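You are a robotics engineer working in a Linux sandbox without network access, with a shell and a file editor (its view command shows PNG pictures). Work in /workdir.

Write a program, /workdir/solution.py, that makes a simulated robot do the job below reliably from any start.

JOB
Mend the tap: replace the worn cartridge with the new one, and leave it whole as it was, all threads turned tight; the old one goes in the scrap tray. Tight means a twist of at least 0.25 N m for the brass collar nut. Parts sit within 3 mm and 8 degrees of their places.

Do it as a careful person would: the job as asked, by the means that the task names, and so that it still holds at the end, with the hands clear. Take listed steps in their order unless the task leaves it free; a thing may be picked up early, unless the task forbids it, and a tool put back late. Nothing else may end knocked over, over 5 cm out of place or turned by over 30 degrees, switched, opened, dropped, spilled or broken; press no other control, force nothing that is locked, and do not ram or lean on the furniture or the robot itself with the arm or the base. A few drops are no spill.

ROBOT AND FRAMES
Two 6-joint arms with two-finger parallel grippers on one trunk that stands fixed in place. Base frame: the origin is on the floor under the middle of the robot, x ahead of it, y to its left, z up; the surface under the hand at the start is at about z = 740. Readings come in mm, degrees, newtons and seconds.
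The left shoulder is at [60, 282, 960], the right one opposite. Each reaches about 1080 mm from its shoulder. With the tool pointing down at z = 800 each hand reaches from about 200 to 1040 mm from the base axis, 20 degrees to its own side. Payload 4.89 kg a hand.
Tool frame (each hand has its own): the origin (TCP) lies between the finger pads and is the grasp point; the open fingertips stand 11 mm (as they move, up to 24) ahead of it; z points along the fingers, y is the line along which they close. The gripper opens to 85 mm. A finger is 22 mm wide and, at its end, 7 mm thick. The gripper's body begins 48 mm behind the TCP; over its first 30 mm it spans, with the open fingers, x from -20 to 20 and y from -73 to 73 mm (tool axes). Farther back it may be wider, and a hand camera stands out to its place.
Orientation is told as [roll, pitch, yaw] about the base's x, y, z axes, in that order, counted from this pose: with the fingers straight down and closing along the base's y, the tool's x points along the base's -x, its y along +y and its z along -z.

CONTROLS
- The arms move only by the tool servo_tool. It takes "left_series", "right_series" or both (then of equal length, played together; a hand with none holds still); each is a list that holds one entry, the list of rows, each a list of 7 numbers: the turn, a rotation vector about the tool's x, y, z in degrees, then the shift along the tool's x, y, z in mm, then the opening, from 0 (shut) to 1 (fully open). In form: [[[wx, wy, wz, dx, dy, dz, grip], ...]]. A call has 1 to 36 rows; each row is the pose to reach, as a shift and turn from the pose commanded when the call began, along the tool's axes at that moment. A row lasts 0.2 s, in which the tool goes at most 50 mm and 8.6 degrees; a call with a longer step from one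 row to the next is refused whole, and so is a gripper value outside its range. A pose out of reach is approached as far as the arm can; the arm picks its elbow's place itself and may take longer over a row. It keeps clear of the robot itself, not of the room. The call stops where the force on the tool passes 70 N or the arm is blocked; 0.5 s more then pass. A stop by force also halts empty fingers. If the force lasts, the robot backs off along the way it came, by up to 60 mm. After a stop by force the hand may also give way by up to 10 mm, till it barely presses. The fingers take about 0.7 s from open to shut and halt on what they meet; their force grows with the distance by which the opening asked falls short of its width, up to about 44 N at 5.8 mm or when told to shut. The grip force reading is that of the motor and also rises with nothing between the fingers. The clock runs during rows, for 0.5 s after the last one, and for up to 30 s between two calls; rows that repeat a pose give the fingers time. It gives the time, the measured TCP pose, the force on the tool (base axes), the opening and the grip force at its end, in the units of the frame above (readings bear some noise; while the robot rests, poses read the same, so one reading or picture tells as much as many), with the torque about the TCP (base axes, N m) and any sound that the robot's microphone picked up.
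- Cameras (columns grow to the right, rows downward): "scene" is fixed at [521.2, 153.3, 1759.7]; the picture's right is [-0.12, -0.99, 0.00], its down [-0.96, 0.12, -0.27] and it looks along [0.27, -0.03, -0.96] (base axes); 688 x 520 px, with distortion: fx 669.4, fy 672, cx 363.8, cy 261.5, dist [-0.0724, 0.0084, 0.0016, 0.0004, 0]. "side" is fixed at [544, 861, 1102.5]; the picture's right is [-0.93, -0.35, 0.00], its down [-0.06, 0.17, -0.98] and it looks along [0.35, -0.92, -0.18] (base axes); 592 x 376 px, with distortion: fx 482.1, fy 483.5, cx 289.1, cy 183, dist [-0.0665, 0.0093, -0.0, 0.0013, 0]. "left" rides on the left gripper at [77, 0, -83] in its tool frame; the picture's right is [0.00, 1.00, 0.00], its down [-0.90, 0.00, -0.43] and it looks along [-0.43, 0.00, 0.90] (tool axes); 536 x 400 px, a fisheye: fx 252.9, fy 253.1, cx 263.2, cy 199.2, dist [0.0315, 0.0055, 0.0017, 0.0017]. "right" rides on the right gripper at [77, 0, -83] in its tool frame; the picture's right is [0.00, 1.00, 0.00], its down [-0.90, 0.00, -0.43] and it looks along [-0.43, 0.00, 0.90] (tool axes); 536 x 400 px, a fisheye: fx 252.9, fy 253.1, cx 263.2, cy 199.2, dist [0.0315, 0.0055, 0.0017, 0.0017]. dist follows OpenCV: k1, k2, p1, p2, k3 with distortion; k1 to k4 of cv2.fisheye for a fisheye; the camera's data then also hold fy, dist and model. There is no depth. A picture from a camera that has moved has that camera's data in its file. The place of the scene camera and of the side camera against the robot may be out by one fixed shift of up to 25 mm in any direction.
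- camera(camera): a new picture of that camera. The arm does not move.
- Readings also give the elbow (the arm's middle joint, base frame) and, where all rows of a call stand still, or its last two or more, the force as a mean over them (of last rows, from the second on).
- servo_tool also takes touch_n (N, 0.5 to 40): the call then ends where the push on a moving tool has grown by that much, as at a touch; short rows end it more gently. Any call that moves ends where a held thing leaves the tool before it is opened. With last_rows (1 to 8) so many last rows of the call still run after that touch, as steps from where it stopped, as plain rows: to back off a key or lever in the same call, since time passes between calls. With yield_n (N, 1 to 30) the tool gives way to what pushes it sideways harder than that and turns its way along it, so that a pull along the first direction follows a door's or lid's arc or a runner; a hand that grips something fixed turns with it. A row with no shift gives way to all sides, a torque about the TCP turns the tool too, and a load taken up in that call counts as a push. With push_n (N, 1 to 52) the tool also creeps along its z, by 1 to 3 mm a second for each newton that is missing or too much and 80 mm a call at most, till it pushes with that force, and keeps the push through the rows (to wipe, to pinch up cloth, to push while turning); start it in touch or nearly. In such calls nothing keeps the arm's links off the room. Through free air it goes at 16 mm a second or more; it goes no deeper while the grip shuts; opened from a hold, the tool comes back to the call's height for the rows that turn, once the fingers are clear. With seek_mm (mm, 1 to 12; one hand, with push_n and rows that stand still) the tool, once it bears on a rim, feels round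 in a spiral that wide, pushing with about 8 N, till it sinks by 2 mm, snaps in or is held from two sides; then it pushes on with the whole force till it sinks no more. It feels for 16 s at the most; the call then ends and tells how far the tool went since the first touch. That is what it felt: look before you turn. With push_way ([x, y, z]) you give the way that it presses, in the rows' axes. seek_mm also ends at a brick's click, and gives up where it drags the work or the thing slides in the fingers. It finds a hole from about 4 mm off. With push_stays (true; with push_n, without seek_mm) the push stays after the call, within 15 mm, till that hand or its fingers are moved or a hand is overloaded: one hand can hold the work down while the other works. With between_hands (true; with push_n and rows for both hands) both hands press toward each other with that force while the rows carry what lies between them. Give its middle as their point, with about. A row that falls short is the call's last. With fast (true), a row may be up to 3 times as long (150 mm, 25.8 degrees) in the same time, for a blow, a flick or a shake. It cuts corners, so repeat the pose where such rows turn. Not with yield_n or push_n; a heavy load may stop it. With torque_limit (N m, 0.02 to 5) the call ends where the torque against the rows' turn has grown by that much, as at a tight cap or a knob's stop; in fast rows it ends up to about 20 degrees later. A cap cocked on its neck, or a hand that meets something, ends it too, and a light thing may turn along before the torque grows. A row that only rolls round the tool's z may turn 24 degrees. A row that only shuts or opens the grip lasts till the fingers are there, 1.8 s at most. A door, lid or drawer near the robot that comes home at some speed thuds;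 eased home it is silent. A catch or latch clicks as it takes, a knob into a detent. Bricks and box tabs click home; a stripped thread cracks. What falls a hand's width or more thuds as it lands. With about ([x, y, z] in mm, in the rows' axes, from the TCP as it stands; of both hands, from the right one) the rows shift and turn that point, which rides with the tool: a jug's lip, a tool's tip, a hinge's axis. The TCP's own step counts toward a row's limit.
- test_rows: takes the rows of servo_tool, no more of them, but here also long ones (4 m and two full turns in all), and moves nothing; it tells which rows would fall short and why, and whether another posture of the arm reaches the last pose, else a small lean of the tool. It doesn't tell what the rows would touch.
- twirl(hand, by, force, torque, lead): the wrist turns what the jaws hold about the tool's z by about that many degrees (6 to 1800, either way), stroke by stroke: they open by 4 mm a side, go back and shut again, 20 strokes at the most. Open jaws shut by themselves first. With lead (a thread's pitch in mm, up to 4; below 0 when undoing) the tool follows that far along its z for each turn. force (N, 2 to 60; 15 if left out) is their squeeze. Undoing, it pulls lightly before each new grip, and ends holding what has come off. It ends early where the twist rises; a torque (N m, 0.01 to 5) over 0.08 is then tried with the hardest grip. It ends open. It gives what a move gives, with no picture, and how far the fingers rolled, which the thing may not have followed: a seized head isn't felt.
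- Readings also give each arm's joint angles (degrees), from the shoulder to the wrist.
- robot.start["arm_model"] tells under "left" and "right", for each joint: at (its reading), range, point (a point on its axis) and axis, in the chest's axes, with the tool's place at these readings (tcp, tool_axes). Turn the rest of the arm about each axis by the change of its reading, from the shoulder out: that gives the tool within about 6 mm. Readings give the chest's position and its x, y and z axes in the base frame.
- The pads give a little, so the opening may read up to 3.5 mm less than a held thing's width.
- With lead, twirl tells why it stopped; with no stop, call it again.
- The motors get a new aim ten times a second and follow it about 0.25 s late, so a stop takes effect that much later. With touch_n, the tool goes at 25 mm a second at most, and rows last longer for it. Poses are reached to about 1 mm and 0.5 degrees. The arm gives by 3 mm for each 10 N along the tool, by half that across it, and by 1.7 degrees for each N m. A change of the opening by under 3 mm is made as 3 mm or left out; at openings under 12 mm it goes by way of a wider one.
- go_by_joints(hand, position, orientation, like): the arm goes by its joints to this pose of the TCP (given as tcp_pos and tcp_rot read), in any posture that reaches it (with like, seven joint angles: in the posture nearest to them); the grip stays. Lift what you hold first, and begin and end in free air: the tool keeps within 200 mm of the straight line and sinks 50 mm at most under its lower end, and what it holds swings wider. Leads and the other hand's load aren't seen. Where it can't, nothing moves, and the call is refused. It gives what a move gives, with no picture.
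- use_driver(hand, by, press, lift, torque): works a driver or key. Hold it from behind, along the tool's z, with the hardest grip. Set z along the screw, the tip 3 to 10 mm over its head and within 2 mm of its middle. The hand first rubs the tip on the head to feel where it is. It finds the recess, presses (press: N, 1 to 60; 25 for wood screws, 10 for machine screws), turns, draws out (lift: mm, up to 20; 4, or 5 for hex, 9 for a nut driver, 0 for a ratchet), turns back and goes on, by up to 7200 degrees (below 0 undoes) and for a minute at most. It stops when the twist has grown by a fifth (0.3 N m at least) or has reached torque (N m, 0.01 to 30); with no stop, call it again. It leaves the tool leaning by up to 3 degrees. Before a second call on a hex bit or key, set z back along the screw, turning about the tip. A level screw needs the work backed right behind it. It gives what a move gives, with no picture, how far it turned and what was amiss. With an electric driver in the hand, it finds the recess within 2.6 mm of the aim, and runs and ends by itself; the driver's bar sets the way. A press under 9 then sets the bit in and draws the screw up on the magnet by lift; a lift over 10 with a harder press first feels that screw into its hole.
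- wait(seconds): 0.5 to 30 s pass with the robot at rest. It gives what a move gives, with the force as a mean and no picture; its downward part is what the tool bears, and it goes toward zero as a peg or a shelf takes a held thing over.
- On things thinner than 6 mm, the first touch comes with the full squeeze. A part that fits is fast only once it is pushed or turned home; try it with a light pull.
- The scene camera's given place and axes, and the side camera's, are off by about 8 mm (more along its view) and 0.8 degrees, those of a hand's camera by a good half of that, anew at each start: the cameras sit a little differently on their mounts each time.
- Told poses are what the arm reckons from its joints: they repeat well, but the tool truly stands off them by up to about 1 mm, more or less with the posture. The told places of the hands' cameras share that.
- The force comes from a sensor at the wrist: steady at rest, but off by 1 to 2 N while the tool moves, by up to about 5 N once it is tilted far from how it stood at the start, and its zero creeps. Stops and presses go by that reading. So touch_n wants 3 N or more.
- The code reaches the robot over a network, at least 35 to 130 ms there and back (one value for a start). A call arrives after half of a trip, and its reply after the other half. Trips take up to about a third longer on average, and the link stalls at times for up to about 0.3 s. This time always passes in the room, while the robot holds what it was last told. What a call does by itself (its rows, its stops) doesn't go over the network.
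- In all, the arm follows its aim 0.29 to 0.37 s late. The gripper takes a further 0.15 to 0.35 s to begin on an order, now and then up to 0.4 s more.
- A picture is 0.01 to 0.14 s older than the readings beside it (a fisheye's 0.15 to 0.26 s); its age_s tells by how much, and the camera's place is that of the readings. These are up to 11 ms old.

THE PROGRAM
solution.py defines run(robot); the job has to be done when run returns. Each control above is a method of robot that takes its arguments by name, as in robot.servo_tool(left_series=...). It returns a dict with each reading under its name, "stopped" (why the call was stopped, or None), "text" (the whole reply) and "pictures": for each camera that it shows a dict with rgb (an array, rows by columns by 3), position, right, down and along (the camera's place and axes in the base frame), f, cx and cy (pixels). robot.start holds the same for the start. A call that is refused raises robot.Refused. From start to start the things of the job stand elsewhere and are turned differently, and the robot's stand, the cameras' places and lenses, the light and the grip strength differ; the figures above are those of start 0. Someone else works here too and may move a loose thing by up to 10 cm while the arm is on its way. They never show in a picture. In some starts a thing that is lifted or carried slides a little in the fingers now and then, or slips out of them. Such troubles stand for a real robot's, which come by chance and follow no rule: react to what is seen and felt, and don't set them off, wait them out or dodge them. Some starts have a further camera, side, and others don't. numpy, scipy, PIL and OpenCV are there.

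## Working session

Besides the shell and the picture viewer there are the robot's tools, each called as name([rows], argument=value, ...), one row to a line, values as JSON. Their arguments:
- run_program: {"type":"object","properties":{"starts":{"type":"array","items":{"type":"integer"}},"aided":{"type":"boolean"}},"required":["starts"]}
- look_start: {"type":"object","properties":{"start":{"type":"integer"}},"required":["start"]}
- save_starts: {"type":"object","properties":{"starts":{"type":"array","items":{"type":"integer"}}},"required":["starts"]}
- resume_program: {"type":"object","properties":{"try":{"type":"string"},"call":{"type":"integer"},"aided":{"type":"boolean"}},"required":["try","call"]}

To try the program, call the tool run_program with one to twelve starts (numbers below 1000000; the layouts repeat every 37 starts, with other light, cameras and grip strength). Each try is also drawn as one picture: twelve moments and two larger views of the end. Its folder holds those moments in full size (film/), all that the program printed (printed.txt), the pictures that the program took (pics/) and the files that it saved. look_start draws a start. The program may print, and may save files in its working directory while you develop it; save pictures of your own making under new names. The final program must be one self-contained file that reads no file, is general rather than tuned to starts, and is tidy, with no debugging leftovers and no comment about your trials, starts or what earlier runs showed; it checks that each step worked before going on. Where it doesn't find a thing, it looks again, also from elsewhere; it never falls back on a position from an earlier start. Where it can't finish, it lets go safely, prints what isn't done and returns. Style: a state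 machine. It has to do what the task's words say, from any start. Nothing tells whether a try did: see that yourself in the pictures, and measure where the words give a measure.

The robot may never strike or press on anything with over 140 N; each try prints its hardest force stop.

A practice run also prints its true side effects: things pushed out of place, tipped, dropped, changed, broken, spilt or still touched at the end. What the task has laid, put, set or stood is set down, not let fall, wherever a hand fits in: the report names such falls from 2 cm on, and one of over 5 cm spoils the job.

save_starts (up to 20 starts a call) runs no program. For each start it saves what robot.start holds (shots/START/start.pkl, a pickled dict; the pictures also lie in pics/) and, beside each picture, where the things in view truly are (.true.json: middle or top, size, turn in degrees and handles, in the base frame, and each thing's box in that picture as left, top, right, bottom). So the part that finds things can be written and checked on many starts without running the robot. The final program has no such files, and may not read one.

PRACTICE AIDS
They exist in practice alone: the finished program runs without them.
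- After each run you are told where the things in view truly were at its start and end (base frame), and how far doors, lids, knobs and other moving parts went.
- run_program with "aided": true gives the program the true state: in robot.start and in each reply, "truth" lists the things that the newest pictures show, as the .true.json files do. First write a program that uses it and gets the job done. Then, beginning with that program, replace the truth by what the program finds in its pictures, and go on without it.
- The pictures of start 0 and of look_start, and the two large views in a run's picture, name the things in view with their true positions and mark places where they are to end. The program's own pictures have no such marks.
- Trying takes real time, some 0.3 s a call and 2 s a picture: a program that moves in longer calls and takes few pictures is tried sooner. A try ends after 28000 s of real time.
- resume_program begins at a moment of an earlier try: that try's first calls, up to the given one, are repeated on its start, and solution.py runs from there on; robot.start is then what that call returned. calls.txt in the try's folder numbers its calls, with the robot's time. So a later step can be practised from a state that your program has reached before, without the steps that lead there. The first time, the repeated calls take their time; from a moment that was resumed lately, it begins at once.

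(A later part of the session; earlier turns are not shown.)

run_program(starts=[19,20,25,30,28,33,35,3,40,41,42,43], aided=true)

```text
start 19: the program ran to its end; ended at 657 s after 277 calls; force stops 0; side effects: none; picture: runs/020_start19/film.png
truly, at the start (base frame, mm): new cartridge middle [644.0, 240.0, 775.0], turned 48.0 degrees; chrome dome cover middle [827.0, 455.0, 844.0], turned -76.0 degrees; chrome tap lever middle [797.0, 447.0, 875.0], turned -76.0 degrees; scrap tray inside top [879.0, 326.0, 744.0], turned 15.0 degrees
truly, at the end (base frame, mm): new cartridge middle [826.0, 454.0, 841.0], turned -75.0 degrees; chrome dome cover middle [827.0, 455.0, 844.0], turned -76.0 degrees; chrome tap lever middle [797.0, 448.0, 875.0], turned -77.0 degrees; worn cartridge middle [880.0, 329.0, 779.0], turned -96.0 degrees; scrap tray inside top [879.0, 326.0, 744.0], turned 15.0 degrees
The stop ring slipped out of the fingers.
The tap is mended.
real 773

start 20: the program ran to its end; ended at 685 s after 297 calls; force stops 1, the hardest at 70 N; side effects: none; picture: runs/020_start20/film.png
truly, at the start (base frame, mm): new cartridge middle [854.0, 224.0, 775.0], turned -48.0 degrees; chrome dome cover middle [858.0, 348.0, 844.0], turned -81.0 degrees; chrome tap lever middle [827.0, 343.0, 875.0], turned -81.0 degrees; scrap tray inside top [879.0, 54.0, 744.0], turned -74.0 degrees
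truly, at the end (base frame, mm): new cartridge middle [857.0, 347.0, 841.0], turned -82.0 degrees; chrome dome cover middle [858.0, 348.0, 844.0], turned -81.0 degrees; chrome tap lever middle [827.0, 343.0, 875.0], turned -81.0 degrees; worn cartridge middle [878.0, 57.0, 779.0], turned -114.0 degrees; scrap tray inside top [879.0, 54.0, 744.0], turned -74.0 degrees
The collar nut slipped out of the fingers.
The tap is mended.
real 829

start 25: the program ran to its end; ended at 629 s after 269 calls; force stops 0; side effects: none; picture: runs/020_start25/film.png
truly, at the start (base frame, mm): new cartridge middle [881.0, 63.0, 775.0], turned 34.0 degrees; chrome dome cover middle [899.0, 217.0, 844.0], turned -86.0 degrees; chrome tap lever middle [868.0, 214.0, 875.0], turned -86.0 degrees; scrap tray inside top [701.0, 81.0, 744.0], turned 108.0 degrees; scrap tray middle [701.0, 81.0, 751.0], turned 108.0 degrees
truly, at the end (base frame, mm): new cartridge middle [898.0, 216.0, 841.0], turned -87.0 degrees; chrome dome cover middle [899.0, 217.0, 844.0], turned -86.0 degrees; chrome tap lever middle [868.0, 215.0, 875.0], turned -87.0 degrees; worn cartridge middle [703.0, 82.0, 779.0], turned -118.0 degrees; scrap tray inside top [701.0, 81.0, 744.0], turned 108.0 degrees
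The tap is mended.
real 766

start 30: the program ran to its end; ended at 339 s after 188 calls; force stops 0; side effects: none; picture: runs/020_start30/film.png
truly, at the start (base frame, mm): new cartridge middle [552.0, -5.0, 775.0], turned 47.0 degrees; chrome dome cover middle [772.0, 108.0, 844.0], turned -93.0 degrees; chrome tap lever middle [740.0, 110.0, 875.0], turned -93.0 degrees; scrap tray inside top [758.0, -92.0, 744.0], turned -83.0 degrees
truly, at the end (base frame, mm): new cartridge middle [552.0, -5.0, 775.0], turned 47.0 degrees; red stop ring middle [848.0, 277.0, 744.0], turned -88.0 degrees; brass collar nut middle [582.0, 298.0, 748.0], turned 30.0 degrees; chrome dome cover middle [712.0, 283.0, 756.0], turned -93.0 degrees; chrome tap lever middle [555.0, 110.0, 754.0], turned -94.0 degrees; worn cartridge middle [759.0, -89.0, 779.0], turned -126.0 degrees; scrap tray inside top [758.0, -92.0, 744.0], turned -83.0 degrees
Cannot go on: the new cartridge is not to be found.
Not done: new cartridge to be put on the tap.
Not done: collar nut to be put on the tap.
Not done: stop ring to be put on the tap.
Not done: dome cover to be put on the tap.
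Not done: lever to be put on the tap.
real 392

start 28: the program ran to its end; ended at 632 s after 276 calls; force stops 0; side effects: none; picture: runs/020_start28/film.png
truly, at the start (base frame, mm): new cartridge middle [668.0, 116.0, 775.0], turned -107.0 degrees; chrome dome cover middle [745.0, 279.0, 844.0], turned -80.0 degrees; chrome tap lever middle [714.0, 274.0, 875.0], turned -80.0 degrees; scrap tray inside top [781.0, 1.0, 744.0], turned -86.0 degrees
truly, at the end (base frame, mm): new cartridge middle [744.0, 279.0, 841.0], turned -81.0 degrees; chrome dome cover middle [745.0, 279.0, 844.0], turned -81.0 degrees; chrome tap lever middle [714.0, 273.0, 875.0], turned -79.0 degrees; worn cartridge middle [780.0, 4.0, 779.0], turned -120.0 degrees; scrap tray inside top [781.0, 1.0, 744.0], turned -86.0 degrees
The tap is mended.
real 752

start 33: the program ran to its end; ended at 686 s after 289 calls; force stops 0; side effects: none; picture: runs/020_start33/film.png
truly, at the start (base frame, mm): new cartridge middle [625.0, 165.0, 775.0], turned 163.0 degrees; chrome dome cover middle [815.0, 357.0, 844.0], turned -79.0 degrees; chrome tap lever middle [784.0, 351.0, 875.0], turned -79.0 degrees; scrap tray inside top [857.0, 165.0, 744.0], turned -173.0 degrees
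truly, at the end (base frame, mm): new cartridge middle [814.0, 357.0, 841.0], turned -80.0 degrees; chrome dome cover middle [815.0, 357.0, 844.0], turned -79.0 degrees; chrome tap lever middle [784.0, 351.0, 875.0], turned -79.0 degrees; worn cartridge middle [855.0, 169.0, 779.0], turned -107.0 degrees; scrap tray inside top [857.0, 165.0, 744.0], turned -173.0 degrees
The tap is mended.
real 827

start 35: the program ran to its end; ended at 629 s after 276 calls; force stops 0; side effects: none; picture: runs/020_start35/film.png
truly, at the start (base frame, mm): new cartridge middle [655.0, 130.0, 775.0], turned -1.0 degrees; chrome dome cover middle [718.0, 291.0, 844.0], turned -82.0 degrees; chrome tap lever middle [687.0, 287.0, 875.0], turned -82.0 degrees; scrap tray inside top [697.0, -18.0, 744.0], turned -42.0 degrees; scrap tray middle [697.0, -18.0, 751.0], turned -42.0 degrees
truly, at the end (base frame, mm): new cartridge middle [718.0, 291.0, 841.0], turned -82.0 degrees; chrome dome cover middle [718.0, 291.0, 844.0], turned -82.0 degrees; chrome tap lever middle [688.0, 286.0, 875.0], turned -81.0 degrees; worn cartridge middle [700.0, -17.0, 779.0], turned -124.0 degrees; scrap tray inside top [697.0, -18.0, 744.0], turned -42.0 degrees
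The tap is mended.
real 763

start 3: the program ran to its end; ended at 285 s after 121 calls; force stops 0; side effects: none; picture: runs/020_start3/film.png
truly, at the start (base frame, mm): new cartridge middle [531.0, 27.0, 775.0], turned -154.0 degrees; chrome dome cover middle [731.0, 117.0, 844.0], turned -91.0 degrees; chrome tap lever middle [699.0, 117.0, 875.0], turned -91.0 degrees; scrap tray inside top [755.0, -215.0, 744.0], turned -98.0 degrees; scrap tray middle [755.0, -215.0, 751.0], turned -98.0 degrees
truly, at the end (base frame, mm): new cartridge middle [531.0, 27.0, 775.0], turned -154.0 degrees; red stop ring middle [731.0, 117.0, 849.0], turned -91.0 degrees; chrome dome cover middle [731.0, 117.0, 844.0], turned -91.0 degrees; chrome tap lever middle [690.0, 48.0, 762.0], turned -71.0 degrees; worn cartridge middle [729.0, 117.0, 841.0], turned -91.0 degrees; scrap tray inside top [755.0, -215.0, 744.0], turned -98.0 degrees
The lever slipped out of the fingers.
Cannot go on: the lever is not to be found.
Not done: lever to be put on the bench.
Not done: dome cover to be put on the bench.
Not done: stop ring to be put on the bench.
Not done: collar nut to be put on the bench.
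Not done: worn cartridge to be put in the scrap tray.
Not done: new cartridge to be put on the tap.
Not done: collar nut to be put on the tap.
Not done: stop ring to be put on the tap.
Not done: dome cover to be put on the tap.
Not done: lever to be put on the tap.
real 422

start 40: the program ran to its end; ended at 652 s after 279 calls; force stops 1, the hardest at 70 N; side effects: none; picture: runs/020_start40/film.png
truly, at the start (base frame, mm): new cartridge middle [531.0, 27.0, 775.0], turned -154.0 degrees; chrome dome cover middle [731.0, 117.0, 844.0], turned -91.0 degrees; chrome tap lever middle [699.0, 117.0, 875.0], turned -91.0 degrees; scrap tray inside top [755.0, -215.0, 744.0], turned -98.0 degrees; scrap tray middle [755.0, -215.0, 751.0], turned -98.0 degrees
truly, at the end (base frame, mm): new cartridge middle [730.0, 116.0, 841.0], turned -93.0 degrees; chrome dome cover middle [731.0, 117.0, 844.0], turned -91.0 degrees; chrome tap lever middle [699.0, 117.0, 875.0], turned -91.0 degrees; worn cartridge middle [745.0, -199.0, 779.0], turned -132.0 degrees; scrap tray inside top [755.0, -215.0, 744.0], turned -98.0 degrees
The tap is mended.
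real 787

start 41: the program ran to its end; ended at 671 s after 291 calls; force stops 1, the hardest at 70 N; side effects: none; picture: runs/020_start41/film.png
truly, at the start (base frame, mm): new cartridge middle [751.0, 117.0, 775.0], turned 65.0 degrees; chrome dome cover middle [792.0, 288.0, 844.0], turned -83.0 degrees; chrome tap lever middle [761.0, 284.0, 875.0], turned -83.0 degrees; scrap tray inside top [889.0, -52.0, 744.0], turned -106.0 degrees
truly, at the end (base frame, mm): new cartridge middle [791.0, 288.0, 841.0], turned -82.0 degrees; chrome dome cover middle [792.0, 288.0, 844.0], turned -83.0 degrees; chrome tap lever middle [762.0, 284.0, 875.0], turned -82.0 degrees; worn cartridge middle [874.0, -40.0, 779.0], turned -119.0 degrees; scrap tray inside top [889.0, -52.0, 744.0], turned -106.0 degrees
The tap is mended.
real 813

start 42: the program crashed; ended at 1372 s after 650 calls; force stops 0; side effects: none; picture: runs/020_start42/film.png
truly, at the start (base frame, mm): new cartridge middle [904.0, 245.0, 775.0], turned -138.0 degrees; chrome dome cover middle [800.0, 219.0, 844.0], turned -77.0 degrees; chrome tap lever middle [769.0, 212.0, 875.0], turned -77.0 degrees; scrap tray inside top [788.0, -40.0, 744.0], turned 132.0 degrees
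truly, at the end (base frame, mm): new cartridge middle [799.0, 219.0, 841.0], turned -78.0 degrees; red stop ring middle [800.0, 219.0, 849.0], turned -78.0 degrees; brass collar nut middle [800.0, 219.0, 837.0], turned 48.0 degrees; chrome dome cover middle [740.0, 394.0, 756.0], turned -78.0 degrees; chrome tap lever middle [594.0, 152.0, 754.0], turned -77.0 degrees; worn cartridge middle [839.0, -13.0, 779.0], turned -144.0 degrees; scrap tray inside top [813.0, -6.0, 744.0], turned 108.0 degrees; scrap tray middle [813.0, -6.0, 751.0], turned 108.0 degrees; tap leaflet middle [1088.0, 168.0, 873.0], turned -79.0 degrees
The left arm met something on its way.
The left arm met something on its way.
The left arm met something on its way.
The left arm met something on its way.
The left arm met something on its way.
The left arm met something on its way.
The left arm met something on its way.
real 1523
Traceback (most recent call last):
  File "solution.py", line 1379, in run
    try: job.run()
         ~~~~~~~^^
  File "solution.py", line 737, in run
    state = handlers[state]()
  File "solution.py", line 1365, in wrapped
    r = f(s, *a, **k)
  File "solution.py", line 926, in pick_up
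    self.approach(pose, lie.height + FINGERTIP + 10 - lie.hold)
    ~~~~~~~~~~~~~^^^^^^^^^^^^^^^^^^^^^^^^^^^^^^^^^^^^^^^^^^^^^^
  File "solution.py", line 1196, in approach
    arm.go(steps(entry, arm.nearest(drawn_back(pose, gap)), 5.0), touch_n=10)
    ~~~~~~^^^^^^^^^^^^^^^^^^^^^^^^^^^^^^^^^^^^^^^^^^^^^^^^^^^^^^^^^^^^^^^^^^^
  File "solution.py", line 497, in go
    if not self.follow(poses, **guard):
           ~~~~~~~~~~~^^^^^^^^^^^^^^^^
  File "solution.py", line 490, in follow
    self.play(poses[:count], **guard)
    ~~~~~~~~~^^^^^^^^^^^^^^^^^^^^^^^^
  File "solution.py", line 471, in play
    self.read(self.robot.servo_tool(**{f"{self.side}_series": [rows]}, **guard))
              ~~~~~~~~~~~~~~~~~~~~~^^^^^^^^^^^^^^^^^^^^^^^^^^^^^^^^^^^^^^^^^^^^
  File "solution.py", line 1328, in call
    if _DEV['n'] > DEV_MAX: raise SystemError('too many calls')
                            ^^^^^^^^^^^^^^^^^^^^^^^^^^^^^^^^^^^
SystemError: too many calls

start 43: the program ran to its end; ended at 631 s after 270 calls; force stops 0; side effects: none; picture: runs/020_start43/film.png
truly, at the start (base frame, mm): new cartridge middle [615.0, 87.0, 775.0], turned 50.0 degrees; chrome dome cover middle [745.0, 48.0, 844.0], turned -94.0 degrees; chrome tap lever middle [713.0, 50.0, 875.0], turned -94.0 degrees; scrap tray inside top [786.0, -130.0, 744.0], turned -89.0 degrees; scrap tray middle [786.0, -130.0, 751.0], turned -89.0 degrees
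truly, at the end (base frame, mm): new cartridge middle [744.0, 48.0, 841.0], turned -93.0 degrees; chrome dome cover middle [745.0, 48.0, 844.0], turned -94.0 degrees; chrome tap lever middle [714.0, 50.0, 875.0], turned -93.0 degrees; worn cartridge middle [786.0, -125.0, 779.0], turned -126.0 degrees; scrap tray inside top [786.0, -130.0, 744.0], turned -89.0 degrees
The tap is mended.
real 762
```

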